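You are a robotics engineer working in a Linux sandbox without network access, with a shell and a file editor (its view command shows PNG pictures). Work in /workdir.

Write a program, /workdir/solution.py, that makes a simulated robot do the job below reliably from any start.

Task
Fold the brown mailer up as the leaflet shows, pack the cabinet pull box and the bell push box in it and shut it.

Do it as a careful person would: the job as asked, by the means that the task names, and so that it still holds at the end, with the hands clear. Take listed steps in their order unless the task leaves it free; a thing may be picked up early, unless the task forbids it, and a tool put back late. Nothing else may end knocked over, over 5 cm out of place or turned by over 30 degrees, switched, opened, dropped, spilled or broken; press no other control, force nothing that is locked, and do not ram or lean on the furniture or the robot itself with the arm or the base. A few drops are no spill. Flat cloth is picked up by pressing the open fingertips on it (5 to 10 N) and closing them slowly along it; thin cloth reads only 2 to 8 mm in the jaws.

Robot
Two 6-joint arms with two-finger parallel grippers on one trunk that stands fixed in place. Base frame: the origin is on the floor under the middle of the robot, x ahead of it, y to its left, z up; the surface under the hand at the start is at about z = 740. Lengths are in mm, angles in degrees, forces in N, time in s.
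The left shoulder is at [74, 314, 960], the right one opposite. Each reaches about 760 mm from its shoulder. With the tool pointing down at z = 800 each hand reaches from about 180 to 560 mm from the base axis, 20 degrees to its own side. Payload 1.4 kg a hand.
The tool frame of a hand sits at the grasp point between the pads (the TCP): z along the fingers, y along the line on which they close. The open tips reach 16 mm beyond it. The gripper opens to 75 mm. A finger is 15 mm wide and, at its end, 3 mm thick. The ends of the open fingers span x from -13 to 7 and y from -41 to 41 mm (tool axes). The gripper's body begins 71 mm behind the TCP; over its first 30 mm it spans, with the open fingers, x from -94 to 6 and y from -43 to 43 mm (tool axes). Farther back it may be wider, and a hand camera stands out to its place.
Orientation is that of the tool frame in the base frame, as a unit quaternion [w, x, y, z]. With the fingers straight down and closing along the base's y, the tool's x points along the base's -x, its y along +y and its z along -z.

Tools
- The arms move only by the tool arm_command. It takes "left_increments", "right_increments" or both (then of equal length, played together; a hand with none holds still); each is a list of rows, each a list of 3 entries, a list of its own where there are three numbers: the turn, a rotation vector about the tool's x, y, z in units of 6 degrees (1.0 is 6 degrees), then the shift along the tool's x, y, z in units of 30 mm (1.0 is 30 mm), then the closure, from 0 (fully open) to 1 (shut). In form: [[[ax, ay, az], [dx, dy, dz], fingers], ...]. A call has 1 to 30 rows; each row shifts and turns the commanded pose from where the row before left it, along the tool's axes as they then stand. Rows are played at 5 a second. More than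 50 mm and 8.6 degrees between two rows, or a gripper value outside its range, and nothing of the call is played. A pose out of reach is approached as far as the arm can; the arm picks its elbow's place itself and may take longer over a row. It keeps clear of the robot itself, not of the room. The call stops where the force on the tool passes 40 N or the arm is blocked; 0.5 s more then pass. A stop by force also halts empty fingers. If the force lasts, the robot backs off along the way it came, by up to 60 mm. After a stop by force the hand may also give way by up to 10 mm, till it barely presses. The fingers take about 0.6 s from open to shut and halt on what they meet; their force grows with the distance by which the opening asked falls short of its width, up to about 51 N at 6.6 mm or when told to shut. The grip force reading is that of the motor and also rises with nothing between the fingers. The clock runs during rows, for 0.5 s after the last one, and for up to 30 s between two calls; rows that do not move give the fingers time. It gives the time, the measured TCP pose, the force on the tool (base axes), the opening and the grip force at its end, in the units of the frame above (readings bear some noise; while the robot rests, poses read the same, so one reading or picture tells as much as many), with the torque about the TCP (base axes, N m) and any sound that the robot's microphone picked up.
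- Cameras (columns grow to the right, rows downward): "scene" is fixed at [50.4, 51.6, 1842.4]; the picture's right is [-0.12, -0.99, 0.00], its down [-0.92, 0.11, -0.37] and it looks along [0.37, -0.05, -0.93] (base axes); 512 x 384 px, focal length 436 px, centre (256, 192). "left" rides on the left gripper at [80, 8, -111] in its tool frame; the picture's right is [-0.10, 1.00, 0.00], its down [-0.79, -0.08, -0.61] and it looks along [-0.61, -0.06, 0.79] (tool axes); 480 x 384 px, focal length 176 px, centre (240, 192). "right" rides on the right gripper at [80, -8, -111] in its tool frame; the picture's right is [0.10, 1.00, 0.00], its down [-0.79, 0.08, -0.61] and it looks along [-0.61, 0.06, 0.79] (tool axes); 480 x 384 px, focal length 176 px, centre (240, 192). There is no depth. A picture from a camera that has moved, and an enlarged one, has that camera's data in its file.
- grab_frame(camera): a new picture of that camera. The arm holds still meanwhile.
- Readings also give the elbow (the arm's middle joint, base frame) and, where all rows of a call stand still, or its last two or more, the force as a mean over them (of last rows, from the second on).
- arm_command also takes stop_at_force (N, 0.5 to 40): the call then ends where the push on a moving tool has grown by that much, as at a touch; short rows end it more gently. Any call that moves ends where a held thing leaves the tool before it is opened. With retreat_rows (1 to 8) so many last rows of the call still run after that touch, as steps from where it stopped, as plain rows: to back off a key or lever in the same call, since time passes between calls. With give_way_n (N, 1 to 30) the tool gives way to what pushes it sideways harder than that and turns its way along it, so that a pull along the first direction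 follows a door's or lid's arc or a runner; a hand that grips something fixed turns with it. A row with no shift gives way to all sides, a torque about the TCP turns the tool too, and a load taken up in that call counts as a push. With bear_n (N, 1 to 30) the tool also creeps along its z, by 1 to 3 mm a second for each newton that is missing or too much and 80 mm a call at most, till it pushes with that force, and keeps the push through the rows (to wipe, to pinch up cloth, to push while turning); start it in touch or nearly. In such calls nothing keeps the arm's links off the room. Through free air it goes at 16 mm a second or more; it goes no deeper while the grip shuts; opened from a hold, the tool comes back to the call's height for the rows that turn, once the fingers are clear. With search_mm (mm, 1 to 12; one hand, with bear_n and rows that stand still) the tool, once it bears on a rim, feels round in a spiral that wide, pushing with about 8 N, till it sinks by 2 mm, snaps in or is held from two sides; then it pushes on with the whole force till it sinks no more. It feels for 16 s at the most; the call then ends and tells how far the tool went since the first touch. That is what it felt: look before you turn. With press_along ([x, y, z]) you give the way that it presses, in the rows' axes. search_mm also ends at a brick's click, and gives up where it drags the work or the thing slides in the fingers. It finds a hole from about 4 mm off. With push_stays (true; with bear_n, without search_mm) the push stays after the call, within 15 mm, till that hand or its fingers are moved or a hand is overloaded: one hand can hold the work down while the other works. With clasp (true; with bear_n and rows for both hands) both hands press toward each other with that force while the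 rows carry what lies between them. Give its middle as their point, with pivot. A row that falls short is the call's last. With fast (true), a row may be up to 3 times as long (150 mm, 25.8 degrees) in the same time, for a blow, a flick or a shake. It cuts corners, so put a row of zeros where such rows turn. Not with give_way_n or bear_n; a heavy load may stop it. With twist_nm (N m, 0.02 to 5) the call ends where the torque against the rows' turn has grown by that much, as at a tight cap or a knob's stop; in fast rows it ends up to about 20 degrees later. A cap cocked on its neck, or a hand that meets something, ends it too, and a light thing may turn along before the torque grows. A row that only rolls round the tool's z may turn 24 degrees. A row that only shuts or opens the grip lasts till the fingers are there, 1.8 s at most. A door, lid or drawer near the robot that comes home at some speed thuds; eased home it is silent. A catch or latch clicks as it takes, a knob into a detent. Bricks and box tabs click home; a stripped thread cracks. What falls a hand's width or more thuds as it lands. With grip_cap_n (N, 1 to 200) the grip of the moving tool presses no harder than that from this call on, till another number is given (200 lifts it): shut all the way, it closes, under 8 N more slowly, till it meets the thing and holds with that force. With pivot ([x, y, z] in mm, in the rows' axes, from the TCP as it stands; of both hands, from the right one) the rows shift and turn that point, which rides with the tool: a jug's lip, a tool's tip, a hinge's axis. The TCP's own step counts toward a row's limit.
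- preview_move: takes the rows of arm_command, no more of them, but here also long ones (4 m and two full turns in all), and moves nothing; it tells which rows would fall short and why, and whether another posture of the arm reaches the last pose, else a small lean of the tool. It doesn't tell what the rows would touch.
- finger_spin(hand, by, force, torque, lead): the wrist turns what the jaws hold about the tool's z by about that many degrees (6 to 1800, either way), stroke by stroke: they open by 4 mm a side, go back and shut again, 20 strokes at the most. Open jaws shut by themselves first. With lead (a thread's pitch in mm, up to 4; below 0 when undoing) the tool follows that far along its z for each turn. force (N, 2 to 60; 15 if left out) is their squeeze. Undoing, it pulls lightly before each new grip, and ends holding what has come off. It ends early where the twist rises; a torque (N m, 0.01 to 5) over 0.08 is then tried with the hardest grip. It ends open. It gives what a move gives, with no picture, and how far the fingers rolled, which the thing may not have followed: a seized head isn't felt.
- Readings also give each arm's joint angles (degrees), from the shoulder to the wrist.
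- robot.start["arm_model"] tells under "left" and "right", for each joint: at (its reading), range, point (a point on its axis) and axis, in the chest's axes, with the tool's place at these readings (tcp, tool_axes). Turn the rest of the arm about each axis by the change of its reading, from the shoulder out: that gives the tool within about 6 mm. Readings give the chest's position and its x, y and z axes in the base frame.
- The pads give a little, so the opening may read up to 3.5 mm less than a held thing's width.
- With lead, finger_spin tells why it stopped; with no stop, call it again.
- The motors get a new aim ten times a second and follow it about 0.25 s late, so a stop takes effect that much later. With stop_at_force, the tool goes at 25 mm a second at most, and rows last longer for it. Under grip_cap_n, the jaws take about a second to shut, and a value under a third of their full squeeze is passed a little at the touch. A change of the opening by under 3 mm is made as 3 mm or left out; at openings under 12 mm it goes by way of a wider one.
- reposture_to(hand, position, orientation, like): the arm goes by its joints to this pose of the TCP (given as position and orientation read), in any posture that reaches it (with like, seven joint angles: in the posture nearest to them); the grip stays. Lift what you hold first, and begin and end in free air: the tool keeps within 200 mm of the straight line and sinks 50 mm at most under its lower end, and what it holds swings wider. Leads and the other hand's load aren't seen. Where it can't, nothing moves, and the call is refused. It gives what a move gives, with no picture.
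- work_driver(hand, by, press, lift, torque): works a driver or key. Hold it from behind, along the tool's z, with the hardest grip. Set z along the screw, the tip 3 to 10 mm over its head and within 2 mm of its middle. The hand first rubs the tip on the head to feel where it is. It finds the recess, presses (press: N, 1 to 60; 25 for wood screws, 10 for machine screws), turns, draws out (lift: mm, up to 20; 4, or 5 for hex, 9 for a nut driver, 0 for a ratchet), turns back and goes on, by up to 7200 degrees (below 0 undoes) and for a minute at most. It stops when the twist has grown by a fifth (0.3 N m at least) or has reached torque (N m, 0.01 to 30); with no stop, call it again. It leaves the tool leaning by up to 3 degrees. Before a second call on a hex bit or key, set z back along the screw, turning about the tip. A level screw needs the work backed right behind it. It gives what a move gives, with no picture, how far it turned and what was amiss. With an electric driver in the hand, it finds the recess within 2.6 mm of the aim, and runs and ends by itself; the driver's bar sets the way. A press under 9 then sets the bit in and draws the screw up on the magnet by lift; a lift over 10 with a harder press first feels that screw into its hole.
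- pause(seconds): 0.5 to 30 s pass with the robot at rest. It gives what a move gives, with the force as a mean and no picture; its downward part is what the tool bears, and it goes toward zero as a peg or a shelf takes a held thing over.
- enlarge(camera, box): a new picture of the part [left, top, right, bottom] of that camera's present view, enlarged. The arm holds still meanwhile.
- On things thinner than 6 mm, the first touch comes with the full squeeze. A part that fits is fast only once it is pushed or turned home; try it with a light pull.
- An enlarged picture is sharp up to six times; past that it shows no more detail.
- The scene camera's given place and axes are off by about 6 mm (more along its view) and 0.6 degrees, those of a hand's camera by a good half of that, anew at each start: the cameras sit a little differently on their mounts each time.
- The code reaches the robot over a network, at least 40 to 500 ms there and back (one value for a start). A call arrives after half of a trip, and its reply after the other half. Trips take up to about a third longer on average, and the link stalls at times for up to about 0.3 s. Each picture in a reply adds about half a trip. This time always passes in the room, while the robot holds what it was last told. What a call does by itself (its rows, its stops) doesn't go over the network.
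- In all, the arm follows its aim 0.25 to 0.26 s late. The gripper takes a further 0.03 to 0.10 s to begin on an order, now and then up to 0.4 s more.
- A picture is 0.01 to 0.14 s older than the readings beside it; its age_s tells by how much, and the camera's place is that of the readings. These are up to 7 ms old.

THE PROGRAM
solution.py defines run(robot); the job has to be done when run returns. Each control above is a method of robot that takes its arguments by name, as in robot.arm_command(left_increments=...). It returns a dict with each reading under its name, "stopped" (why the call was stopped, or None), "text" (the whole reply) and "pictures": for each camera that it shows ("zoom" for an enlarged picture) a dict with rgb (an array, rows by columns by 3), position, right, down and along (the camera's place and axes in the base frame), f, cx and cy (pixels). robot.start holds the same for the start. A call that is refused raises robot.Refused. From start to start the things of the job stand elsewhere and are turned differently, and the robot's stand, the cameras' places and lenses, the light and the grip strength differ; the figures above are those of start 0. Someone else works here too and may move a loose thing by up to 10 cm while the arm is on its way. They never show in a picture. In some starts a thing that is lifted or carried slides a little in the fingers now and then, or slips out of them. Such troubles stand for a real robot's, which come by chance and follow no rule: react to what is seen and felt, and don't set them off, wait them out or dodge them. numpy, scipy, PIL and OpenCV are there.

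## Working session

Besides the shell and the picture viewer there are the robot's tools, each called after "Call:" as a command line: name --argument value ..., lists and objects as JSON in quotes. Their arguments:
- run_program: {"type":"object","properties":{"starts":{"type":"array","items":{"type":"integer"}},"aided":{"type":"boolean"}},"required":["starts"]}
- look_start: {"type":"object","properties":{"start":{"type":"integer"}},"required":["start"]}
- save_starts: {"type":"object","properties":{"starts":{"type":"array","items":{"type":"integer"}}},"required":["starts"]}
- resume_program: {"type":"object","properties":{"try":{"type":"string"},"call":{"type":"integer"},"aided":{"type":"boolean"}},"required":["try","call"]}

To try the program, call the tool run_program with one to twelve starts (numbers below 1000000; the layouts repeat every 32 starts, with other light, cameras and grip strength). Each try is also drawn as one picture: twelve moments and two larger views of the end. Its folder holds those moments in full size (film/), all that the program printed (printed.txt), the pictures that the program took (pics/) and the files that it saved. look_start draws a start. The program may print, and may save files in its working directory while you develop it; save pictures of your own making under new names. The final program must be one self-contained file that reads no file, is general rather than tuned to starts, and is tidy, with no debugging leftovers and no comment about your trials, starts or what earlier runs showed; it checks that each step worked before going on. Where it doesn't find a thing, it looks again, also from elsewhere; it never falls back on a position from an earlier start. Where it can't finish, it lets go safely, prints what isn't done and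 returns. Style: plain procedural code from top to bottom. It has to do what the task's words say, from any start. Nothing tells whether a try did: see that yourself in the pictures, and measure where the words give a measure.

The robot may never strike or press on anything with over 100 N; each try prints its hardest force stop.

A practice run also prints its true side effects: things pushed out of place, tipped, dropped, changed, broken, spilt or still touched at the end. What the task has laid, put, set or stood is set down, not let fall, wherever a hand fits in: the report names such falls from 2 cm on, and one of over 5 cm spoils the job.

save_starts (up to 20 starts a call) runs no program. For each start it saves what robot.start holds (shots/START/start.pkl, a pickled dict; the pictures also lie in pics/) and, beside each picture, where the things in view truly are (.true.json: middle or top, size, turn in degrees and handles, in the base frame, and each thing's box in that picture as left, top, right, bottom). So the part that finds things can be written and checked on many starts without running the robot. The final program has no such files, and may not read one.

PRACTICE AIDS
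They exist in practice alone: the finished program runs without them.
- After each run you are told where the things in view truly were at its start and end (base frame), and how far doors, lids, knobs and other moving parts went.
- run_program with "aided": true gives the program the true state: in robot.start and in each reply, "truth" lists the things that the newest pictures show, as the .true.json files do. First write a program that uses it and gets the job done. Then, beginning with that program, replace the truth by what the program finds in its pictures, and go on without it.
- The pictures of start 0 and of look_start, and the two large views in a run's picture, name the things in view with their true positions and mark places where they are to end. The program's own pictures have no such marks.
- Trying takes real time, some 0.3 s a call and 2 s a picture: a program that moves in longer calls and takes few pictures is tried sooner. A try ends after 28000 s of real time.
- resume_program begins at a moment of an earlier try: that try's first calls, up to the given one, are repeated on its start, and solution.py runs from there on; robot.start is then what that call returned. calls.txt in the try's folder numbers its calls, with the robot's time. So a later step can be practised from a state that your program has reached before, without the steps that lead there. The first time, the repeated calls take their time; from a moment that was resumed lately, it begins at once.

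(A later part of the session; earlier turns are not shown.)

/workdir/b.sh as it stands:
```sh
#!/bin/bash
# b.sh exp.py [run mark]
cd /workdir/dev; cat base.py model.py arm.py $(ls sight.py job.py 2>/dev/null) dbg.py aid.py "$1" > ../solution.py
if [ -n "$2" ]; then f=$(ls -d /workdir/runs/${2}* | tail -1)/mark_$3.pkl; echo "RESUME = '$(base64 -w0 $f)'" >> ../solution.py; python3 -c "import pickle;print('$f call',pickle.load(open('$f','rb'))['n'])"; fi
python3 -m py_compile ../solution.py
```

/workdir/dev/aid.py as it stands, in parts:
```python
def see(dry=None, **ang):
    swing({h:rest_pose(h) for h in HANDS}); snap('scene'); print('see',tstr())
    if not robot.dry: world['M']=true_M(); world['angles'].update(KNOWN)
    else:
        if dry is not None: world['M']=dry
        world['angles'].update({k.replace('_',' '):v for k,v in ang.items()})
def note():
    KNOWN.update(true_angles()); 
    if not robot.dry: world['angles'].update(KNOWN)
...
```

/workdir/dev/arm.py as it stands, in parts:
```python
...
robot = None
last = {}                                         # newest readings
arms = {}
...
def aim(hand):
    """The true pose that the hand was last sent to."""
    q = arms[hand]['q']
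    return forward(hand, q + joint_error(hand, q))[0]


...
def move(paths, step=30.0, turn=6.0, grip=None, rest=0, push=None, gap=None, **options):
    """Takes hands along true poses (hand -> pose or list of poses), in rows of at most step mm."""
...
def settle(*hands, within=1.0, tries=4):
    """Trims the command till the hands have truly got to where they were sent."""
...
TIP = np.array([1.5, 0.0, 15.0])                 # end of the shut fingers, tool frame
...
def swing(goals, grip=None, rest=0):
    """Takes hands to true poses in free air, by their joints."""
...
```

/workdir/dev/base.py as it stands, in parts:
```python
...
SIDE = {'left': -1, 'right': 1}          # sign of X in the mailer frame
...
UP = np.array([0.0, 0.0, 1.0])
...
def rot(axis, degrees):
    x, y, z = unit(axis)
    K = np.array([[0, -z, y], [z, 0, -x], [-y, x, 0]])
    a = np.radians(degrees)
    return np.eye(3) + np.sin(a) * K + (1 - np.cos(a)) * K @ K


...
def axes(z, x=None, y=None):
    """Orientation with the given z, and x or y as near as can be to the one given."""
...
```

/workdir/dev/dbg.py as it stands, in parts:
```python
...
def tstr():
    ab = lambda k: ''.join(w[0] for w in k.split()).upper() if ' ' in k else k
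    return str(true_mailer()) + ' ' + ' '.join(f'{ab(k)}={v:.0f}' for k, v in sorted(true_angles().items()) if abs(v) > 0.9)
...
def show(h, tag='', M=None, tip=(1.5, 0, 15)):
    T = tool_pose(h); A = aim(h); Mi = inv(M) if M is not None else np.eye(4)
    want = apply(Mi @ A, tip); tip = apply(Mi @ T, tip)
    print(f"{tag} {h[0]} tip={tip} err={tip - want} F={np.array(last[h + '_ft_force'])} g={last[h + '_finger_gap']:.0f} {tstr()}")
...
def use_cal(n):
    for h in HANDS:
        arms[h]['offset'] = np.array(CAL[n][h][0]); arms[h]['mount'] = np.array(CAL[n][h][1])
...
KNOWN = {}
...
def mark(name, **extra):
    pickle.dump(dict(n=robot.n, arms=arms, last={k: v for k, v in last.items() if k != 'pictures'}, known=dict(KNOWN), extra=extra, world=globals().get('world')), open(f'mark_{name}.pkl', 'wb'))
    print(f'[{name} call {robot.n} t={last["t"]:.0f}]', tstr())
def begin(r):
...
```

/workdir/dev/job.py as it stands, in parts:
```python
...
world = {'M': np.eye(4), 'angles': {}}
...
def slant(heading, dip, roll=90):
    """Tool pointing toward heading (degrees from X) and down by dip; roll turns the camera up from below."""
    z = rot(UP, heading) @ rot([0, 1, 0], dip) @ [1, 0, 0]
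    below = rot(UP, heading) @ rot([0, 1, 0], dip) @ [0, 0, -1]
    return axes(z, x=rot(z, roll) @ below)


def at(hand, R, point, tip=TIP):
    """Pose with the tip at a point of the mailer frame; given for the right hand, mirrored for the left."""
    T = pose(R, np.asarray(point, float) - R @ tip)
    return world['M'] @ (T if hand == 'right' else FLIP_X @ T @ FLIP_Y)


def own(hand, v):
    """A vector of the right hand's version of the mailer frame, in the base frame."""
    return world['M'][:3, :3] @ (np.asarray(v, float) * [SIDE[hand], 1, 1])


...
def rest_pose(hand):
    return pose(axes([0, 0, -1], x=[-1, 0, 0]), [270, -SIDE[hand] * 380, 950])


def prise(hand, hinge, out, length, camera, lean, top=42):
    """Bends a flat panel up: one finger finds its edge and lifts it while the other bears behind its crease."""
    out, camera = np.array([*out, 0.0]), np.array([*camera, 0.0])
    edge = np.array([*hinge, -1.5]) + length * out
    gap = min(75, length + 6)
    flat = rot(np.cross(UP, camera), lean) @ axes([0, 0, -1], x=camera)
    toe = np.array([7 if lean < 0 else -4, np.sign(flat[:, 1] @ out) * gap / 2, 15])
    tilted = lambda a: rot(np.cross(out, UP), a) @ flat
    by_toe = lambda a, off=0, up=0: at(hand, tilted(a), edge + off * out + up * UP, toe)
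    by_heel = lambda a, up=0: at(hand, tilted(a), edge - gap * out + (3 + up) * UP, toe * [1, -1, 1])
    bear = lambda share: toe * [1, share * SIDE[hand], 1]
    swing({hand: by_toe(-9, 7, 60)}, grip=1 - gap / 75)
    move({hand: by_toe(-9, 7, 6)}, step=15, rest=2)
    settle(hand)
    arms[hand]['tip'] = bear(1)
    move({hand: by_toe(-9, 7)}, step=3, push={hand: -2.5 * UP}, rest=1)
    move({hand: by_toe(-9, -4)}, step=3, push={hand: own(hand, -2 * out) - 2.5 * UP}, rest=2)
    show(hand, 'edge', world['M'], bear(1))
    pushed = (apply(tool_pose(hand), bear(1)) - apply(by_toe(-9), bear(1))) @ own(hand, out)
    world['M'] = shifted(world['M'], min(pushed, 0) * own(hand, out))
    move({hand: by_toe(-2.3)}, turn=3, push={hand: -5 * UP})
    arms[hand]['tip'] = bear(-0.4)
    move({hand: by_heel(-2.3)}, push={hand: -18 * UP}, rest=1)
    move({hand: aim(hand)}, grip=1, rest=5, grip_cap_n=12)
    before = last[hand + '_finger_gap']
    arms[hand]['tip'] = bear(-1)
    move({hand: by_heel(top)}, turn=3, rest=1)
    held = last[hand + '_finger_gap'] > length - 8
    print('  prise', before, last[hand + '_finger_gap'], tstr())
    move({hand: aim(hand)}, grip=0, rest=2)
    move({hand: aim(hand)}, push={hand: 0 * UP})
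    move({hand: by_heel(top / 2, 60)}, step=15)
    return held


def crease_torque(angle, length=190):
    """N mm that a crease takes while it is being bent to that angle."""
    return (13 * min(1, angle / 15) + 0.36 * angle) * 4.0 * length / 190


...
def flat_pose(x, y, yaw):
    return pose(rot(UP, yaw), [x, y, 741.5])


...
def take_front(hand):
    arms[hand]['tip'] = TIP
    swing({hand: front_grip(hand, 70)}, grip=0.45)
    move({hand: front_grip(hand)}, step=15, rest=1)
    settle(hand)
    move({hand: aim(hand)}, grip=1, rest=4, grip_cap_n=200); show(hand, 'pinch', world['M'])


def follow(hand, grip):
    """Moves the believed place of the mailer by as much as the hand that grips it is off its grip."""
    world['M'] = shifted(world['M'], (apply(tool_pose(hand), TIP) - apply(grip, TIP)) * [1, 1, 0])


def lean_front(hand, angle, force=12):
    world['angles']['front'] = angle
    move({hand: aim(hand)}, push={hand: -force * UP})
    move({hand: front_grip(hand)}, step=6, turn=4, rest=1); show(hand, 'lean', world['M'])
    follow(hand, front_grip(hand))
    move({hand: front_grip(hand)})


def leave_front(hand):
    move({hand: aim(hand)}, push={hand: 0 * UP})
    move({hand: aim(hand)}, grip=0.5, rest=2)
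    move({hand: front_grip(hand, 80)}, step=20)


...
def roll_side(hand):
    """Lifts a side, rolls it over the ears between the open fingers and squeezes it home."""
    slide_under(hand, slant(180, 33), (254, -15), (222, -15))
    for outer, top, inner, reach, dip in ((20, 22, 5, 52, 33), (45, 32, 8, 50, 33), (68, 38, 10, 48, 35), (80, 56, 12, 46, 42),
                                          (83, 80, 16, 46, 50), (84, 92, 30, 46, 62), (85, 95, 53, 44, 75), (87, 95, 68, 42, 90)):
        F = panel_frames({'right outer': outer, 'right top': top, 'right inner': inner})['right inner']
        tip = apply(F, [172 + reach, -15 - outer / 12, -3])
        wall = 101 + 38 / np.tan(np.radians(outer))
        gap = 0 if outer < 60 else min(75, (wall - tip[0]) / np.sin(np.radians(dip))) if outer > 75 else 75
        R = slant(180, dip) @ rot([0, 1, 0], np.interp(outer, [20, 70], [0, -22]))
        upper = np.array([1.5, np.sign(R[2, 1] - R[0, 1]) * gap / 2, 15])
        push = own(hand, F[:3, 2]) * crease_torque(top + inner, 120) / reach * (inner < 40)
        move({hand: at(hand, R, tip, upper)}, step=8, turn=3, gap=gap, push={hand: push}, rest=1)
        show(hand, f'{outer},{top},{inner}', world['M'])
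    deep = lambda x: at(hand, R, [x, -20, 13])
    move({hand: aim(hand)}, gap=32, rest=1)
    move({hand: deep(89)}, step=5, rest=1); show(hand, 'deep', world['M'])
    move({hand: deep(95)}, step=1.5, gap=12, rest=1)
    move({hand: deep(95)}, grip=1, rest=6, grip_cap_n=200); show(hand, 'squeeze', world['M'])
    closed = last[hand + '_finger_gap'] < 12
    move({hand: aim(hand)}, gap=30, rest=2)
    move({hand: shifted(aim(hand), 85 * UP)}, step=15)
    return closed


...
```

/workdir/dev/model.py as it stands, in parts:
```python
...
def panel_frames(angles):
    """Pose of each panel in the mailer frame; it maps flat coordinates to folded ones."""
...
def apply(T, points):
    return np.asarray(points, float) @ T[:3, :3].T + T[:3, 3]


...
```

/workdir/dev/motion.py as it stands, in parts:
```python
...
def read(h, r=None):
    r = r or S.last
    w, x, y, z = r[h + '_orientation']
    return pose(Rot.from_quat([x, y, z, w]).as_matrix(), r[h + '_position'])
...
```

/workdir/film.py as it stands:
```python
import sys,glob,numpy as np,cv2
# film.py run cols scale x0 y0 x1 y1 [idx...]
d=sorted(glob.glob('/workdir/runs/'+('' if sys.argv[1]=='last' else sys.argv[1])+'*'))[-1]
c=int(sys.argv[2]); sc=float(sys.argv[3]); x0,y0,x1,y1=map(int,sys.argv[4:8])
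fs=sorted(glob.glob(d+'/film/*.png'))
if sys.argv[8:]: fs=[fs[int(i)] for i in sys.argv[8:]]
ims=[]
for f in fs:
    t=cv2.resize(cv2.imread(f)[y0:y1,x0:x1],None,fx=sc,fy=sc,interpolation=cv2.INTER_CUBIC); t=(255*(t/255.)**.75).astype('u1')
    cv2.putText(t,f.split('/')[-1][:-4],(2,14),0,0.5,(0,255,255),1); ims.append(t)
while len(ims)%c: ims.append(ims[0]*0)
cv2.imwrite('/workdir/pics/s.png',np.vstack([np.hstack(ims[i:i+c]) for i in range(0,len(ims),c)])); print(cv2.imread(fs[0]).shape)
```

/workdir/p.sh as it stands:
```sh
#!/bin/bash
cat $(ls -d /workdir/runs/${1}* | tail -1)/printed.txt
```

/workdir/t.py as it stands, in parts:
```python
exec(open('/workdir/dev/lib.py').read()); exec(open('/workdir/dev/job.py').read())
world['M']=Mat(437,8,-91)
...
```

```bash
cd /workdir; ./p.sh | head -20 | cut -c1-200; python3 film.py last 4 1.2 180 120 420 300
```

```text
edge l tip=[-241.8   -6.8    2.3] err=[-10.   -6.8   3.8] F=[-11.3   7.2  17.7] g=75 437,8,741,-91,0 back=88 front=88 LBE=99 LFE=93 LW=-4 RI=90 RT=89
  prise 66.9 58.8 437,8,742,-92,0 back=89 front=88 LBE=107 LFE=93 LI=44 LW=-4 RI=90 RT=89
see 441,3,741,-93,0 front=88 LBE=99 LFE=93 LI=17 LW=-4 RI=90 RO=90 RT=89
  >> stopped in row 3 (left hand): the force on the tool passed its limit at 40 N (the readings are from after the stop); the commanded pose is now the measured one
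edge l tip=[-235.7    7.8    3.2] err=[-3.8  7.8  4.7] F=[2.2 4.5 6.5] g=75 441,3,741,-93,0 back=90 front=88 LBE=99 LFE=93 LI=17 LW=-4 RI=90 RT=89
  prise 66.6 57.4 441,3,741,-93,0 back=90 front=88 LBE=102 LFE=93 LI=60 LW=-4 RI=90 RT=89
see 441,0,741,-93,0 front=88 LBE=99 LFE=93 LI=27 LW=-4 RI=90 RO=90 RT=89
edge l tip=[-240.7   -7.6    2.1] err=[-8.9 -7.5  3.6] F=[-11.8   6.4  18.8] g=75 441,0,741,-93,0 back=90 front=88 LBE=99 LFE=93 LI=27 LW=-4 RI=90 RT=89
  prise 57.4 2.2 441,11,742,-94,0 back=89 front=88 LBE=98 LFE=134 LI=121 LT=8 LW=-4 RI=90 RO=90 RT=89
see 455,0,741,-92,0 front=88 LBE=99 LFE=93 LI=60 LT=1 LW=-4 RI=90 RO=90 RT=89
see 455,0,741,-92,0 front=88 LBE=99 LFE=93 LI=60 LT=1 LW=-4 RI=90 RO=90 RT=89
[prised call 386 t=691] 455,0,741,-92,0 front=88 LBE=99 LFE=93 LI=60 LT=1 LW=-4 RI=90 RO=90 RT=89
pinch r tip=[ 54.1 -62.4  41.6] err=[-0.9  0.3 -0.3] F=[-5.  -2.7  0.7] g=2 455,0,742,-92,0 back=91 front=88 LBE=99 LFE=93 LW=-4 RI=90 RO=90 RT=89
lean r tip=[ 55.4 -63.2  40. ] err=[ 0.4 -1.  -2. ] F=[-3.3 -1.1 15.8] g=2 455,0,742,-92,0 back=91 front=89 LBE=99 LFE=93 LW=-4 RI=90 RO=90 RT=89
under l tip=[-221.3  -18.4   -0.1] err=[ 0.7 -3.4 -1.1] F=[ 5.2  3.6 -3.6] g=0 455,0,742,-92,0 back=91 front=89 LBE=99 LFE=93 LI=60 LT=1 RI=90 RO=90 RT=89
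20,22,5 l tip=[-199.8  -19.3   68. ] err=[ 4.1 -2.6  4.6] F=[ 6.1  2.  -2.4] g=0 455,0,742,-92,0 back=91 front=89 LBE=99 LFE=93 LI=60 LT=1 LW=-4 RI=90 RO=90 RT=89
45,32,8 l tip=[-148.7  -22.6  108.2] err=[ 5.7 -3.8  4.7] F=[ 5.3  2.2 -1.8] g=0 455,0,742,-92,0 back=91 front=89 LBE=99 LFE=93 LI=60 LT=1 LW=-4 RI=90 RO=90 RT=89
68,38,10 l tip=[-120.9  -25.8   83.6] err=[ 3.7 -5.2  1.2] F=[ 5.3  0.4 -1.9] g=75 455,0,742,-92,0 back=91 front=89 LBE=99 LFE=93 LI=60 LT=1 LW=-4 RI=90 RO=90 RT=89
80,56,12 l tip=[-86.  -29.   70.4] err=[ 1.6 -7.4 -4.9] F=[ 1.   0.8 -3.1] g=60 455,0,742,-92,0 back=91 front=89 LBE=99 LFE=93 LI=60 LT=1 LW=-4 RI=90 RO=90 RT=89
83,80,16 l tip=[-83.  -29.9  44.2] err=[-3.2 -8.  -6.3] F=[-5.3  1.2  2.7] g=66 455,0,742,-92,0 back=91 front=89 LBE=99 LFE=93 LI=60 LT=1 LW=-4 RI=90 RO=90 RT=89
(400, 640, 3)
```

View /workdir/pics/s.png

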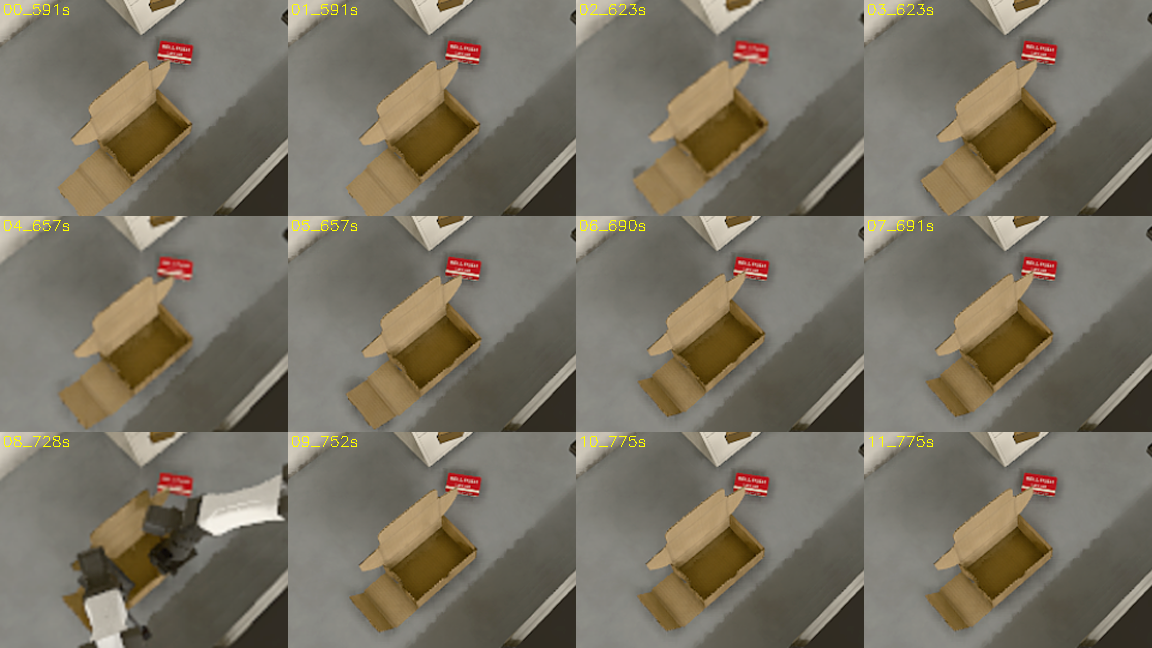

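```bash
cd /workdir; python3 - <<'E'
s=open('dev/job.py').read()
s=s.replace("toe = np.array([7 if lean < 0 else -4,","toe = np.array([7 if lean > 0 else -4,")
s=s.replace("    move({hand: by_toe(-9, -4)}, step=3,","    show(hand, 'table', world['M'], bear(1))\n    move({hand: by_toe(-9, -4)}, step=3,")
s=s.replace("    move({hand: aim(hand)}, grip=1, rest=5, grip_cap_n=12)\n","    show(hand, 'heel', world['M'], bear(-1))\n    move({hand: aim(hand)}, grip=1, rest=5, grip_cap_n=12)\n    show(hand, 'heel', world['M'], bear(-1))\n")
s=s.replace("    held = last[hand + '_finger_gap'] > length - 8\n","    show(hand, 'heel', world['M'], bear(-1))\n    held = last[hand + '_finger_gap'] > length - 16\n")
a=s.index("    closed = last[hand + '_finger_gap'] < 12")
s=s[:a]+'''    if not 6 < last[hand + '_finger_gap'] < 12:
        return False
    follow(hand, deep(95))
    top = lambda z: at(hand, R, [95, -10, z])
    move({hand: deep(95)}, gap=26, rest=1)
    move({hand: top(80)}, step=12); show(hand, 'up', world['M'])
    move({hand: top(80)}, gap=4, rest=3)
    settle(hand); show(hand, 'over', world['M'])
    last.pop('heard', None)
    move({hand: top(71)}, step=3)
    for f in (6, 14):
        move({hand: top(71)}, push={hand: -f * UP}, rest=2); show(hand, 'seat', world['M'])
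    move({hand: top(71)}, push={hand: 0 * UP})
    move({hand: top(120)}, step=15)
    return 'click' in last.get('heard', '')
'''
open('dev/job.py','w').write(s)
E
cat > dev/e20.py <<'E'
def run(r):
    S=begin(r); use_cal(27); C=flat_pose(435,10,-90); note()
    h='left'
    prise(h,(165.2,0),(1,0),70.6,(0,-1),28)
    note(); see(); mark('prised')
    if not robot.dry and KNOWN['left top']<8: return
    take_front('right'); lean_front('right',89,15)
    print(roll_side(h)); swing({h:rest_pose(h)}); leave_front('right'); see(); mark('sides')
E
./b.sh e20.py 038 ear; python3 dry.py 27 | grep -E '!!|dry|reach|Error'
```

```text
/workdir/runs/038_start27/mark_ear.pkl call 331
  !! call 8 panels {'l:left front ear': -2}
  !! call 9 panels {'l:left front ear': -2}
  !! call 10 panels {'l:front': -3, 'l:left front ear': -10, 'l:left back ear': 2}
  !! call 31 arms,plate,jl,jr [ 24. 111.  69.  56.]  
dry ok, t= 669.2
```

Call:
resume_program --try "038_start27" --call 331 --aided true

```text
start 27: the program ran to its end; ended at 624 s after 17 calls; force stops 0; side effects: none; picture: runs/041_start27/film.png
truly, at the start (base frame, mm): brown mailer middle [400.0, 18.0, 741.0], turned -85.0 degrees; cabinet pull box middle [483.0, 303.0, 750.0], turned 154.0 degrees; brown mailer inside top [404.0, 18.0, 743.0], turned -85.0 degrees; bell push box middle [556.0, -218.0, 750.0], turned -144.0 degrees; brown mailer left inner wall middle [384.0, 223.0, 741.0], turned to 0.0 degrees (shut 90.0, open 0.0); brown mailer right inner wall middle [417.0, -186.0, 741.0], turned to 0.0 degrees (shut 90.0, open 0.0); brown mailer left wall top middle [387.0, 186.0, 741.0], turned to 0.0 degrees (shut 90.0, open 0.0); brown mailer right wall top middle [414.0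, -150.0, 741.0], turned to 0.0 degrees (shut 90.0, open 0.0); leaflet middle [755.0, -404.0, 873.0], turned -91.0 degrees; brown mailer left outer wall middle [390.0, 150.0, 741.0], turned to 0.0 degrees (shut 90.0, open 0.0); brown mailer right front ear middle [317.0, -112.0, 741.0], turned to -0.0 degrees (shut 90.0, open 0.0)
truly, at the end (base frame, mm): brown mailer middle [441.0, -2.0, 741.0], turned -93.0 degrees; cabinet pull box middle [403.0, 520.0, 750.0], turned -180.0 degrees; brown mailer inside top [445.0, -2.0, 743.0], turned -93.0 degrees; bell push box middle [558.0, -218.0, 750.0], turned -144.0 degrees; brown mailer left inner wall middle [453.0, 202.0, 751.0], turned to 15.9 degrees (shut 90.0, open 0.0); brown mailer left wall top middle [451.0, 167.0, 742.0], turned to -0.0 degrees (shut 90.0, open 0.0); brown mailer right lid wing middle [499.0, -117.0, 869.0], turned to -0.8 degrees (shut 90.0, open 0.0); brown mailer right wall top middle [436.0, -97.0, 809.0], turned to 89.0 degrees (shut 90.0, open 0.0); brown mailer left front ear middle [412.0, 93.0, 775.0], turned to 92.9 degrees (shut 90.0, open 0.0); brown mailer left outer wall middle [449.0, 130.0, 742.0], turned to 0.0 degrees (shut 90.0, open 0.0); brown mailer left lid wing middle [513.0, 106.0, 869.0], turned to -3.9 degrees (shut 90.0, open 0.0); brown mailer right outer wall middle [436.0, -100.0, 775.0], turned to 89.6 degrees (shut 90.0, open 0.0); brown mailer right inner wall middle [436.0, -93.0, 776.0], turned to 90.3 degrees (shut 90.0, open 0.0); brown mailer left back ear middle [481.0, 87.0, 774.0], turned to 98.7 degrees (shut 90.0, open 0.0); brown mailer front wall middle [379.0, 1.0, 775.0], turned to 88.0 degrees (shut 90.0, open 0.0); brown mailer tuck flap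 middle [507.0, -6.0, 958.0], turned to 0.2 degrees (shut 90.0, open 0.0)
truly, parts that move: brown mailer left inner wall turns from 90 (shut) to 0 (open) degrees: 0 at the start, 0 to 42.2 on the way, 15.9 at the end; brown mailer right inner wall turns from 90 (shut) to 0 (open) degrees: 0 at the start, 0 to 90.3 on the way, 90.3 at the end; brown mailer left wall top turns from 90 (shut) to 0 (open) degrees: 0 at the start, 0 to 2 on the way, -0 at the end; brown mailer right wall top turns from 90 (shut) to 0 (open) degrees: 0 at the start, 0 to 89.1 on the way, 89 at the end; brown mailer left outer wall turns from 90 (shut) to 0 (open) degrees: 0 at the start, 0 to 0 on the way, 0 at the end; brown mailer right front ear turns from 90 (shut) to 0 (open) degrees: -0 at the start, -0 to -0 on the way, -0 at the end; brown mailer left front ear turns from 90 (shut) to 0 (open) degrees: 92.7 at the start, 92.6 to 92.9 on the way, 92.9 at the end; brown mailer left lid wing turns from 90 (shut) to 0 (open) degrees: -3.9 at the start, -3.9 to -3.9 on the way, -3.9 at the end
table l tip=[-243.9   -8.8   -2.4] err=[-1.1 -8.8 -0.9] F=[-1.  -0.5  7.1] g=74 437,8,741,-91,0 back=88 front=88 LBE=99 LFE=93 LW=-4 RI=90 RT=89
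edge l tip=[-239.3   -8.    -2.2] err=[-7.5 -8.  -0.7] F=[-6.3  6.1  6.2] g=75 437,8,741,-91,0 back=88 front=88 LBE=99 LFE=93 LW=-4 RI=90 RT=89
heel l tip=[-165.6  -13.7   -3.7] err=[ -4.8 -13.7  -5.2] F=[-0.5  0.6 21.6] g=74 437,8,741,-91,0 back=88 front=88 LBE=99 LFE=93 LW=-4 RI=90 RO=90
heel l tip=[-165.7  -13.9   -3.9] err=[ -4.9 -13.9  -5.4] F=[-0.7  1.5 23.4] g=68 437,9,742,-92,0 back=88 front=88 LBE=98 LFE=93 LW=-4 RI=90 RO=90
heel l tip=[-163.8   -5.2   -2. ] err=[-3.  -5.2 -3.5] F=[-5.7  6.7 20.2] g=58 439,7,742,-91,0 back=88 front=88 LBE=104 LFE=93 LI=42 LT=2 LW=-4 RI=90 RT=89
  prise 68.0 58.0 439,7,742,-91,0 back=88 front=88 LBE=104 LFE=93 LI=42 LT=2 LW=-4 RI=90 RT=89
see 441,-2,741,-93,0 front=88 LBE=99 LFE=93 LI=16 LW=-4 RI=90 RO=90 RT=89
[prised call 348 t=624] 441,-2,741,-93,0 front=88 LBE=99 LFE=93 LI=16 LW=-4 RI=90 RO=90 RT=89
```

```bash
cd /workdir
python3 - <<'E'
s=open('dev/job.py').read()
a=s.index("def prise("); b=s.index("def crease_torque")
s=s[:a]+'''def prise(hand, hinge, out, length, camera, lean, top=42):
    """Bends a flat panel up: one finger bears behind its crease, the other lifts its edge. True if the edge was held."""
    out, hinge = np.array([*out, 0.0]), np.array([*hinge, 1.5])
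    gap = min(75, length + 11)
    camera = np.array([*camera, 0.0])
    flat = rot(np.cross(UP, camera), lean) @ axes([0, 0, -1], x=camera)
    heel = np.array([7 if lean > 0 else -4, -np.sign(flat[:, 1] @ out) * gap / 2, 15])
    place = lambda a, up=0: at(hand, rot(np.cross(out, UP), a) @ flat, hinge + (length + 5 - gap) * out + up * UP, heel)
    bear = lambda share: heel * [1, share * SIDE[hand], 1]
    swing({hand: place(-3, 60)}, grip=1 - gap / 75)
    move({hand: place(-3, 5)}, step=15, rest=2)
    settle(hand)
    arms[hand]['tip'] = bear(0)
    move({hand: place(-3, -1)}, step=3)
    move({hand: place(-3, -2)}, push={hand: -8 * UP}, rest=1)
    arms[hand]['tip'] = bear(0.4)
    move({hand: place(-3, -3)}, push={hand: -18 * UP}, rest=1)
    move({hand: aim(hand)}, grip=1, rest=6, grip_cap_n=12)
    before = last[hand + '_finger_gap']
    arms[hand]['tip'] = bear(1)
    move({hand: place(top, -2)}, turn=3, rest=1)
    held = last[hand + '_finger_gap'] > length - 10
    print('  prise', before, last[hand + '_finger_gap'], tstr())
    move({hand: aim(hand)}, grip=0, rest=2)
    move({hand: aim(hand)}, push={hand: 0 * UP})
    move({hand: place(top / 2, 60)}, step=15)
    return held


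'''+s[b:]
a=s.index("    for outer, top, inner, reach, dip in"); b=s.index("    deep = lambda x")
s=s[:a]+'''    for outer, top, inner, reach, dip, force in (
            (20, 6, 25, 52, 33, 2), (45, 10, 36, 50, 33, 2), (68, 10, 42, 48, 33, 2), (86, 12, 46, 46, 33, 2),
            (55, 0, 18, 36, 33, 0), (52, 0, 18, 16, 30, 0), (75, 6, 26, 16, 30, 2), (88, 14, 40, 16, 30, 7),
            (88, 45, 42, 20, 33, 7), (88, 80, 45, 28, 45, 6), (87, 92, 48, 38, 62, 4), (86, 95, 58, 44, 78, 2), (87, 95, 68, 42, 90, 0)):
        F = panel_frames({'right outer': outer, 'right top': top, 'right inner': inner})['right inner']
        tip = apply(F, [172 + reach, -15 - outer / 12, -3])
        gap = 0 if top < 40 else min(75, (103 - tip[0]) / np.sin(np.radians(dip)))
        R = slant(180, dip) @ rot([0, 1, 0], np.interp(outer, [20, 50], [0, -22]))
        upper = np.array([1.5, np.sign(R[2, 1] - R[0, 1]) * gap / 2, 15])
        arms[hand]['tip'] = upper * [1, SIDE[hand], 1]
        move({hand: at(hand, R, tip, upper)}, step=8, turn=3, gap=gap, push={hand: own(hand, F[:3, 2]) * force}, rest=1)
        show(hand, f'{outer},{top},{inner}', world['M'], arms[hand]['tip'])
    arms[hand]['tip'] = TIP
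'''+s[b:]
open('dev/job.py','w').write(s)
E
cat > dev/e20.py <<'E'
def run(r):
    S=begin(r); use_cal(27); C=flat_pose(435,10,-90); note()
    h='left'
    take_front('right'); lean_front('right',89,15)
    print(roll_side(h)); swing({h:rest_pose(h)}); leave_front('right'); see(); mark('sides')
E
./b.sh e20.py 041 prised; python3 dry.py 27 | grep -E '!!|dry|reach|Error'
```

```text
/workdir/runs/041_start27/mark_prised.pkl call 348
dry ok, t= 688.3
```

Call:
resume_program --try "041_start27" --call 348 --aided true

```text
start 27: the program ran to its end; ended at 711 s after 52 calls; force stops 0; side effects: none; picture: runs/042_start27/film.png
truly, at the start (base frame, mm): brown mailer middle [400.0, 18.0, 741.0], turned -85.0 degrees; cabinet pull box middle [483.0, 303.0, 750.0], turned 154.0 degrees; brown mailer inside top [404.0, 18.0, 743.0], turned -85.0 degrees; bell push box middle [556.0, -218.0, 750.0], turned -144.0 degrees; brown mailer left inner wall middle [384.0, 223.0, 741.0], turned to 0.0 degrees (shut 90.0, open 0.0); brown mailer right inner wall middle [417.0, -186.0, 741.0], turned to 0.0 degrees (shut 90.0, open 0.0); brown mailer left wall top middle [387.0, 186.0, 741.0], turned to 0.0 degrees (shut 90.0, open 0.0); brown mailer right wall top middle [414.0, -150.0, 741.0], turned to 0.0 degrees (shut 90.0, open 0.0); leaflet middle [755.0, -404.0, 873.0], turned -91.0 degrees; brown mailer left outer wall middle [390.0, 150.0, 741.0], turned to 0.0 degrees (shut 90.0, open 0.0); brown mailer right front ear middle [317.0, -112.0, 741.0], turned to -0.0 degrees (shut 90.0, open 0.0)
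truly, at the end (base frame, mm): brown mailer middle [442.0, -3.0, 741.0], turned -94.0 degrees; cabinet pull box middle [403.0, 520.0, 750.0], turned -180.0 degrees; brown mailer inside top [446.0, -4.0, 743.0], turned -94.0 degrees; bell push box middle [558.0, -218.0, 750.0], turned -144.0 degrees; brown mailer right lid wing middle [499.0, -119.0, 869.0], turned to -0.7 degrees (shut 90.0, open 0.0); brown mailer right wall top middle [436.0, -98.0, 809.0], turned to 89.0 degrees (shut 90.0, open 0.0); brown mailer left front ear middle [414.0, 94.0, 774.0], turned to 89.6 degrees (shut 90.0, open 0.0); brown mailer left wall top middle [448.0, 91.0, 810.0], turned to 69.5 degrees (shut 90.0, open 0.0); brown mailer right outer wall middle [436.0, -102.0, 775.0], turned to 89.6 degrees (shut 90.0, open 0.0); brown mailer left lid wing middle [514.0, 104.0, 869.0], turned to -3.9 degrees (shut 90.0, open 0.0); brown mailer right inner wall middle [437.0, -95.0, 776.0], turned to 90.4 degrees (shut 90.0, open 0.0); brown mailer left outer wall middle [448.0, 95.0, 775.0], turned to 89.9 degrees (shut 90.0, open 0.0); brown mailer left inner wall middle [448.0, 87.0, 778.0], turned to 108.8 degrees (shut 90.0, open 0.0); brown mailer left back ear middle [482.0, 89.0, 774.0], turned to 89.6 degrees (shut 90.0, open 0.0); brown mailer front wall middle [380.0, 0.0, 775.0], turned to 89.0 degrees (shut 90.0, open 0.0); brown mailer tuck flap middle [508.0, -8.0, 958.0], turned to 0.2 degrees (shut 90.0, open 0.0)
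truly, parts that move: brown mailer left inner wall turns from 90 (shut) to 0 (open) degrees: 0 at the start, 0 to 109.7 on the way, 108.8 at the end; brown mailer right inner wall turns from 90 (shut) to 0 (open) degrees: 0 at the start, 0 to 90.4 on the way, 90.4 at the end; brown mailer left wall top turns from 90 (shut) to 0 (open) degrees: 0 at the start, 0 to 98.2 on the way, 69.5 at the end; brown mailer right wall top turns from 90 (shut) to 0 (open) degrees: 0 at the start, 0 to 89.1 on the way, 89 at the end; brown mailer left outer wall turns from 90 (shut) to 0 (open) degrees: 0 at the start, 0 to 90.6 on the way, 89.9 at the end; brown mailer right front ear turns from 90 (shut) to 0 (open) degrees: -0 at the start, -0 to -0 on the way, -0 at the end; brown mailer left front ear turns from 90 (shut) to 0 (open) degrees: 92.7 at the start, 89.5 to 98.1 on the way, 89.6 at the end; brown mailer left lid wing turns from 90 (shut) to 0 (open) degrees: -3.9 at the start, -3.9 to -3.9 on the way, -3.9 at the end
9 -3.7] F=[-1.   0.3  2.2] g=0 442,-3,742,-93,0 back=89 front=89 LBE=99 LFE=93 LI=18 LO=52 LT=2 LW=-4 RI=90 RO=90 RT=89
75,6,26 l tip=[-111.8  -27.9   84. ] err=[ 2.9 -6.7 -3.6] F=[ 4.1  2.6 -2.8] g=0 442,-3,742,-93,0 back=89 front=89 LBE=99 LFE=93 LI=18 LO=80 LT=2 LW=-4 RI=90 RO=90 RT=89
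88,14,40 l tip=[-94.4 -35.2  75.9] err=[ -6.  -12.9 -10. ] F=[0.3 9.6 7.3] g=0 442,-3,741,-93,0 back=89 front=89 LBE=99 LFE=98 LI=21 LO=91 LT=12 LW=-4 RI=90 RO=90 RT=89
88,45,42 l tip=[-78.9 -30.3  67.3] err=[-2.7 -8.  -9.3] F=[-1.1 -0.2  6.3] g=49 442,-3,742,-93,0 back=89 front=89 LBE=99 LFE=93 LI=55 LO=86 LT=48 LW=-4 RI=90 RO=90 RT=89
88,80,45 l tip=[-75.4 -28.7  48. ] err=[-6.6 -6.3 -7.6] F=[-1.9 -0.5  1.9] g=49 442,-3,741,-93,0 back=89 front=89 LBE=93 LFE=92 LI=47 LO=88 LT=89 LW=-4 RI=90 RO=90 RT=89
87,92,48 l tip=[-74.3 -26.6  33.3] err=[-7.5 -4.3 -7.9] F=[-1.  -0.2 -0.6] g=42 442,-3,742,-93,0 back=89 front=89 LBE=90 LFE=90 LI=53 LO=89 LT=98 LW=-4 RI=90 RO=90 RT=89
86,95,58 l tip=[-72.1 -26.1  28.5] err=[-1.3 -4.  -2.1] F=[-4.9  2.2  2.4] g=32 442,-3,742,-93,0 back=89 front=89 LBE=90 LFE=90 LI=55 LO=89 LT=98 LW=-4 RI=90 RO=90 RT=89
87,95,68 l tip=[-75.  -25.7  26.9] err=[ 2.8 -3.5 -1.3] F=[-4.8  4.4  1. ] g=24 442,-3,742,-93,0 back=89 front=89 LBE=90 LFE=90 LI=63 LO=89 LT=98 LW=-4 RI=90 RO=90 RT=89
deep l tip=[-85.  -19.   15.3] err=[4.  1.  2.3] F=[-4.2  2.7  2.9] g=32 442,-3,742,-93,0 back=89 front=89 LBE=90 LFE=90 LI=60 LO=89 LT=98 LW=-4 RI=90 RO=90 RT=89
squeeze l tip=[-94.7 -18.8  15.7] err=[0.3 1.2 2.7] F=[ 2.9 -2.7  2.2] g=8 442,-4,742,-94,0 back=89 front=89 LBE=90 LFE=90 LI=110 LO=90 LT=70 LW=-4 RI=90 RO=90 RT=89
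up l tip=[-92.1 -10.7  75.7] err=[ 2.9 -0.7 -4.3] F=[-0.9 -0.4 -2. ] g=26 442,-4,742,-94,0 back=89 front=89 LBE=90 LFE=90 LI=109 LO=90 LT=69 LW=-4 RI=90 RO=90 RT=89
over l tip=[-95.7 -10.4  80.1] err=[-0.7 -0.4  0.1] F=[-2.9  2.  -0.7] g=5 442,-4,742,-94,0 back=89 front=89 LBE=90 LFE=90 LI=109 LO=90 LT=69 LW=-4 RI=90 RO=90 RT=89
seat l tip=[-95.1 -13.6  70.2] err=[-0.1 -3.5 -0.8] F=[-0.6 -0.5  7.3] g=5 442,-4,742,-94,0 back=89 front=89 LBE=90 LFE=90 LI=109 LO=90 LT=69 LW=-4 RI=90 RO=90 RT=89
seat l tip=[-95.1 -15.4  68.8] err=[-0.1 -5.4 -2.2] F=[ 0.1 -0.3 14.6] g=5 442,-4,741,-94,0 back=89 front=89 LBE=90 LFE=90 LI=109 LO=90 LT=69 LW=-4 RI=90 RO=90 RT=89
False
see 442,-3,741,-94,0 front=89 LBE=90 LFE=90 LI=109 LO=90 LT=70 LW=-4 RI=90 RO=90 RT=89
[sides call 400 t=711] 442,-3,741,-94,0 front=89 LBE=90 LFE=90 LI=109 LO=90 LT=70 LW=-4 RI=90 RO=90 RT=89
```

```bash
cd /workdir; ./p.sh | cut -c1-200 | sed -e 's/ RI=90//; s/ RO=90//; s/ RT=89//; s/ LW=-4//; s/ back=88//; s/ front=89//' | head -18
```

```text
pinch r tip=[ 54.3 -62.8  42.1] err=[-0.7  0.2  0.2] F=[-1.  -0.4  0.8] g=2 442,-2,742,-93,0 back=89 front=88 LBE=99 LFE=93
lean r tip=[ 56.3 -63.4  40.1] err=[ 1.3 -1.1 -1.9] F=[-4.1 -2.4 14.6] g=2 442,-2,742,-93,0 back=89 LBE=99 LFE=93
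under l tip=[-223.4  -19.    -0.7] err=[-1.4 -4.  -1.7] F=[ 5.4  4.5 -2.3] g=0 442,-3,742,-93,0 back=89 LBE=99 LFE=93 LI=16
20,6,25 l tip=[-198.7  -18.9   62.7] err=[ 3.7 -2.2 -1.7] F=[ 6.3  2.3 -3.1] g=0 442,-2,742,-93,0 back=89 LBE=99 LFE=93 LI=26 LO=20 LT=6
45,10,36 l tip=[-147.7  -26.4  102.9] err=[ 3.9 -7.7 -0.1] F=[ 5.   3.2 -2. ] g=0 442,-2,742,-93,0 back=89 LBE=99 LFE=93 LI=33 LO=49 LT=10
68,10,42 l tip=[-101.2  -28.2  108.3] err=[ 2.1 -7.6 -3.6] F=[ 5.7  1.8 -2. ] g=0 442,-3,742,-93,0 back=89 LBE=99 LFE=93 LI=29 LO=77 LT=8
86,12,46 l tip=[-68.9 -28.   99.2] err=[-2.4 -5.8 -3.9] F=[0.2 2.3 3.6] g=0 442,-3,742,-93,0 back=89 LBE=99 LFE=93 LI=37 LO=90 LT=12
55,0,18 l tip=[-154.1  -20.    91.9] err=[-0.1 -0.4 -2.1] F=[-4.9 -1.   0.9] g=0 442,-3,742,-93,0 back=89 LBE=99 LFE=93 LI=19 LO=55 LT=2
52,0,18 l tip=[-152.6  -23.3   68.5] err=[-0.6 -3.9 -3.7] F=[-1.   0.3  2.2] g=0 442,-3,742,-93,0 back=89 LBE=99 LFE=93 LI=18 LO=52 LT=2
75,6,26 l tip=[-111.8  -27.9   84. ] err=[ 2.9 -6.7 -3.6] F=[ 4.1  2.6 -2.8] g=0 442,-3,742,-93,0 back=89 LBE=99 LFE=93 LI=18 LO=80 LT=2
88,14,40 l tip=[-94.4 -35.2  75.9] err=[ -6.  -12.9 -10. ] F=[0.3 9.6 7.3] g=0 442,-3,741,-93,0 back=89 LBE=99 LFE=98 LI=21 LO=91 LT=12
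88,45,42 l tip=[-78.9 -30.3  67.3] err=[-2.7 -8.  -9.3] F=[-1.1 -0.2  6.3] g=49 442,-3,742,-93,0 back=89 LBE=99 LFE=93 LI=55 LO=86 LT=48
88,80,45 l tip=[-75.4 -28.7  48. ] err=[-6.6 -6.3 -7.6] F=[-1.9 -0.5  1.9] g=49 442,-3,741,-93,0 back=89 LBE=93 LFE=92 LI=47 LO=88 LT=89
87,92,48 l tip=[-74.3 -26.6  33.3] err=[-7.5 -4.3 -7.9] F=[-1.  -0.2 -0.6] g=42 442,-3,742,-93,0 back=89 LBE=90 LFE=90 LI=53 LO=89 LT=98
86,95,58 l tip=[-72.1 -26.1  28.5] err=[-1.3 -4.  -2.1] F=[-4.9  2.2  2.4] g=32 442,-3,742,-93,0 back=89 LBE=90 LFE=90 LI=55 LO=89 LT=98
87,95,68 l tip=[-75.  -25.7  26.9] err=[ 2.8 -3.5 -1.3] F=[-4.8  4.4  1. ] g=24 442,-3,742,-93,0 back=89 LBE=90 LFE=90 LI=63 LO=89 LT=98
deep l tip=[-85.  -19.   15.3] err=[4.  1.  2.3] F=[-4.2  2.7  2.9] g=32 442,-3,742,-93,0 back=89 LBE=90 LFE=90 LI=60 LO=89 LT=98
squeeze l tip=[-94.7 -18.8  15.7] err=[0.3 1.2 2.7] F=[ 2.9 -2.7  2.2] g=8 442,-4,742,-94,0 back=89 LBE=90 LFE=90 LI=110 LO=90 LT=70
```

```bash
cd /workdir
cat > dev/e21.py <<'E'
def run(r):
    S=begin(r); use_cal(27); note(); h='left'; M=world['M']
    R=slant(180,90)@rot([0,1,0],-22); P=lambda z,y=-15: at(h,R,[95,y,z])
    swing({h:P(110)},grip=0.6); move({h:P(75)},step=15,rest=1); settle(h); move({h:P(22)},step=10,rest=1); show(h,'in',M)
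    move({h:P(22)},grip=1,rest=5,grip_cap_n=200); show(h,'hard',M); print(last[h+'_finger_force'])
    move({h:P(22)},grip=1,rest=3,grip_cap_n=10); show(h,'light',M); print(last[h+'_finger_force'])
    for f in (8,16,22):
        move({h:P(18)},push={h:-f*UP},rest=2); show(h,'down %d'%f,M)
    move({h:aim(h)},push={h:0*UP}); move({h:aim(h)},gap=28,rest=2); show(h,'open',M)
    move({h:P(80,-10)},step=12); move({h:P(80,-10)},gap=4,rest=3); settle(h)
    for f in (6,14):
        move({h:P(71,-10)},push={h:-f*UP},rest=2); show(h,'seat %d'%f,M)
    move({h:aim(h)},push={h:0*UP}); move({h:P(120)},step=15); see(); mark('sides')
E
./b.sh e21.py 042 sides; python3 dry.py 27 | grep -E '!!|dry|reach|Error'
```

```text
/workdir/runs/042_start27/mark_sides.pkl call 400
  !! call 9 panels {'l:front': 0, 'l:left outer': 2, 'l:left top': -1, 'l:left inner': 0}
dry ok, t= 743.3
```

Call:
resume_program --try "042_start27" --call 400 --aided true

```text
start 27: the program ran to its end; ended at 748 s after 22 calls; force stops 0; side effects: none; picture: runs/043_start27/film.png
truly, at the start (base frame, mm): brown mailer middle [400.0, 18.0, 741.0], turned -85.0 degrees; cabinet pull box middle [483.0, 303.0, 750.0], turned 154.0 degrees; brown mailer inside top [404.0, 18.0, 743.0], turned -85.0 degrees; bell push box middle [556.0, -218.0, 750.0], turned -144.0 degrees; brown mailer left inner wall middle [384.0, 223.0, 741.0], turned to 0.0 degrees (shut 90.0, open 0.0); brown mailer right inner wall middle [417.0, -186.0, 741.0], turned to 0.0 degrees (shut 90.0, open 0.0); brown mailer left wall top middle [387.0, 186.0, 741.0], turned to 0.0 degrees (shut 90.0, open 0.0); brown mailer right wall top middle [414.0, -150.0, 741.0], turned to 0.0 degrees (shut 90.0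, open 0.0); leaflet middle [755.0, -404.0, 873.0], turned -91.0 degrees; brown mailer left outer wall middle [390.0, 150.0, 741.0], turned to 0.0 degrees (shut 90.0, open 0.0); brown mailer right front ear middle [317.0, -112.0, 741.0], turned to -0.0 degrees (shut 90.0, open 0.0)
truly, at the end (base frame, mm): brown mailer middle [446.0, -6.0, 741.0], turned -95.0 degrees; cabinet pull box middle [403.0, 520.0, 750.0], turned -180.0 degrees; brown mailer inside top [450.0, -6.0, 743.0], turned -95.0 degrees; bell push box middle [558.0, -218.0, 750.0], turned -144.0 degrees; brown mailer right lid wing middle [499.0, -123.0, 869.0], turned to -0.7 degrees (shut 90.0, open 0.0); brown mailer right wall top middle [438.0, -101.0, 809.0], turned to 89.0 degrees (shut 90.0, open 0.0); brown mailer left front ear middle [419.0, 91.0, 774.0], turned to 89.9 degrees (shut 90.0, open 0.0); brown mailer left wall top middle [453.0, 89.0, 809.0], turned to 85.3 degrees (shut 90.0, open 0.0); brown mailer right outer wall middle [438.0, -104.0, 775.0], turned to 89.6 degrees (shut 90.0, open 0.0); brown mailer right inner wall middle [438.0, -97.0, 776.0], turned to 90.4 degrees (shut 90.0, open 0.0); brown mailer left lid wing middle [518.0, 100.0, 869.0], turned to -3.9 degrees (shut 90.0, open 0.0); brown mailer left outer wall middle [454.0, 92.0, 775.0], turned to 89.6 degrees (shut 90.0, open 0.0); brown mailer left inner wall middle [453.0, 85.0, 776.0], turned to 94.1 degrees (shut 90.0, open 0.0); brown mailer left back ear middle [487.0, 86.0, 774.0], turned to 90.0 degrees (shut 90.0, open 0.0); brown mailer front wall middle [384.0, -1.0, 775.0], turned to 89.4 degrees (shut 90.0, open 0.0); brown mailer tuck flap middle [508.0, -11.0, 958.0], turned to 0.2 degrees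 (shut 90.0, open 0.0)
truly, parts that move: brown mailer left inner wall turns from 90 (shut) to 0 (open) degrees: 0 at the start, 0 to 109.7 on the way, 94.1 at the end; brown mailer right inner wall turns from 90 (shut) to 0 (open) degrees: 0 at the start, 0 to 90.4 on the way, 90.4 at the end; brown mailer left wall top turns from 90 (shut) to 0 (open) degrees: 0 at the start, 0 to 98.2 on the way, 85.3 at the end; brown mailer right wall top turns from 90 (shut) to 0 (open) degrees: 0 at the start, 0 to 89 on the way, 89 at the end; brown mailer left outer wall turns from 90 (shut) to 0 (open) degrees: 0 at the start, 0 to 90.6 on the way, 89.6 at the end; brown mailer right front ear turns from 90 (shut) to 0 (open) degrees: -0 at the start, -0 to -0 on the way, -0 at the end; brown mailer right lid wing turns from 90 (shut) to 0 (open) degrees: -0.8 at the start, -0.8 to -0.7 on the way, -0.7 at the end; brown mailer left front ear turns from 90 (shut) to 0 (open) degrees: 92.9 at the start, 89.5 to 98.1 on the way, 89.9 at the end
in l tip=[-94.1 -16.7  25.1] err=[ 0.9 -1.7  3.1] F=[-0.5  0.1  3. ] g=30 442,-3,741,-94,0 back=89 front=89 LBE=90 LFE=90 LI=109 LO=90 LT=70 LW=-4 RI=90 RO=90 RT=89
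hard l tip=[-93.2 -16.   24.2] err=[ 1.8 -1.   2.2] F=[1.3 0.4 4.4] g=8 441,-4,741,-94,0 back=89 front=89 LBE=90 LFE=90 LI=105 LO=90 LT=75 LW=-4 RI=90 RO=90 RT=89
57.6
light l tip=[-93.3 -15.9  24.2] err=[ 1.7 -0.9  2.2] F=[-1.7  0.8  4. ] g=9 441,-4,741,-94,0 back=89 front=89 LBE=90 LFE=90 LI=105 LO=90 LT=75 LW=-4 RI=90 RO=90 RT=89
12.3
down 8 l tip=[-92.9 -17.5  23. ] err=[ 2.1 -2.5  5. ] F=[ 1.2 -0.4 11.8] g=9 441,-4,741,-94,0 back=89 front=89 LBE=90 LFE=90 LI=105 LO=90 LT=75 LW=-4 RI=90 RO=90 RT=89
  >> heard: click, click
down 16 l tip=[-92.8 -19.3  20.3] err=[ 2.2 -4.3  2.3] F=[ 0.1 -0.3 20.6] g=9 441,-4,742,-94,0 back=89 front=89 LBE=90 LFE=90 LI=100 LO=90 LT=81 LW=-4 RI=90 RO=90 RT=89
down 22 l tip=[-93.4 -27.6   1.5] err=[  1.6 -12.6 -16.5] F=[ 3.6 -0.8 15.3] g=9 439,-3,741,-94,0 back=89 front=89 LBE=90 LFE=90 LI=99 LO=90 LT=82 LW=-4 RI=90 RO=90 RT=89
open l tip=[-92.7 -12.4  19.3] err=[2.3 2.6 1.3] F=[ 0.6 -0.3 -2.7] g=28 445,-5,741,-94,0 back=90 front=89 LBE=90 LFE=90 LI=98 LO=90 LT=82 LW=-4 RI=90 RO=90 RT=89
seat 6 l tip=[-96.3 -18.2  70.3] err=[-1.3 -8.2 -0.7] F=[-0.8 -0.9  7.5] g=3 445,-5,741,-94,0 back=90 front=89 LBE=90 LFE=90 LI=96 LO=90 LT=83 LW=-4 RI=90 RT=89
seat 14 l tip=[-95.  -19.6  68.6] err=[-0.  -9.6 -2.4] F=[-0.2 -0.6 14.7] g=3 445,-5,741,-94,0 back=90 front=89 LBE=90 LFE=90 LI=95 LO=90 LT=85 LW=-4 RI=90 RT=89
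see 446,-6,741,-95,0 front=89 LBE=90 LFE=90 LI=94 LO=90 LT=85 LW=-4 RI=90 RO=90 RT=89
[sides call 422 t=748] 446,-6,741,-95,0 front=89 LBE=90 LFE=90 LI=94 LO=90 LT=85 LW=-4 RI=90 RO=90 RT=89
```

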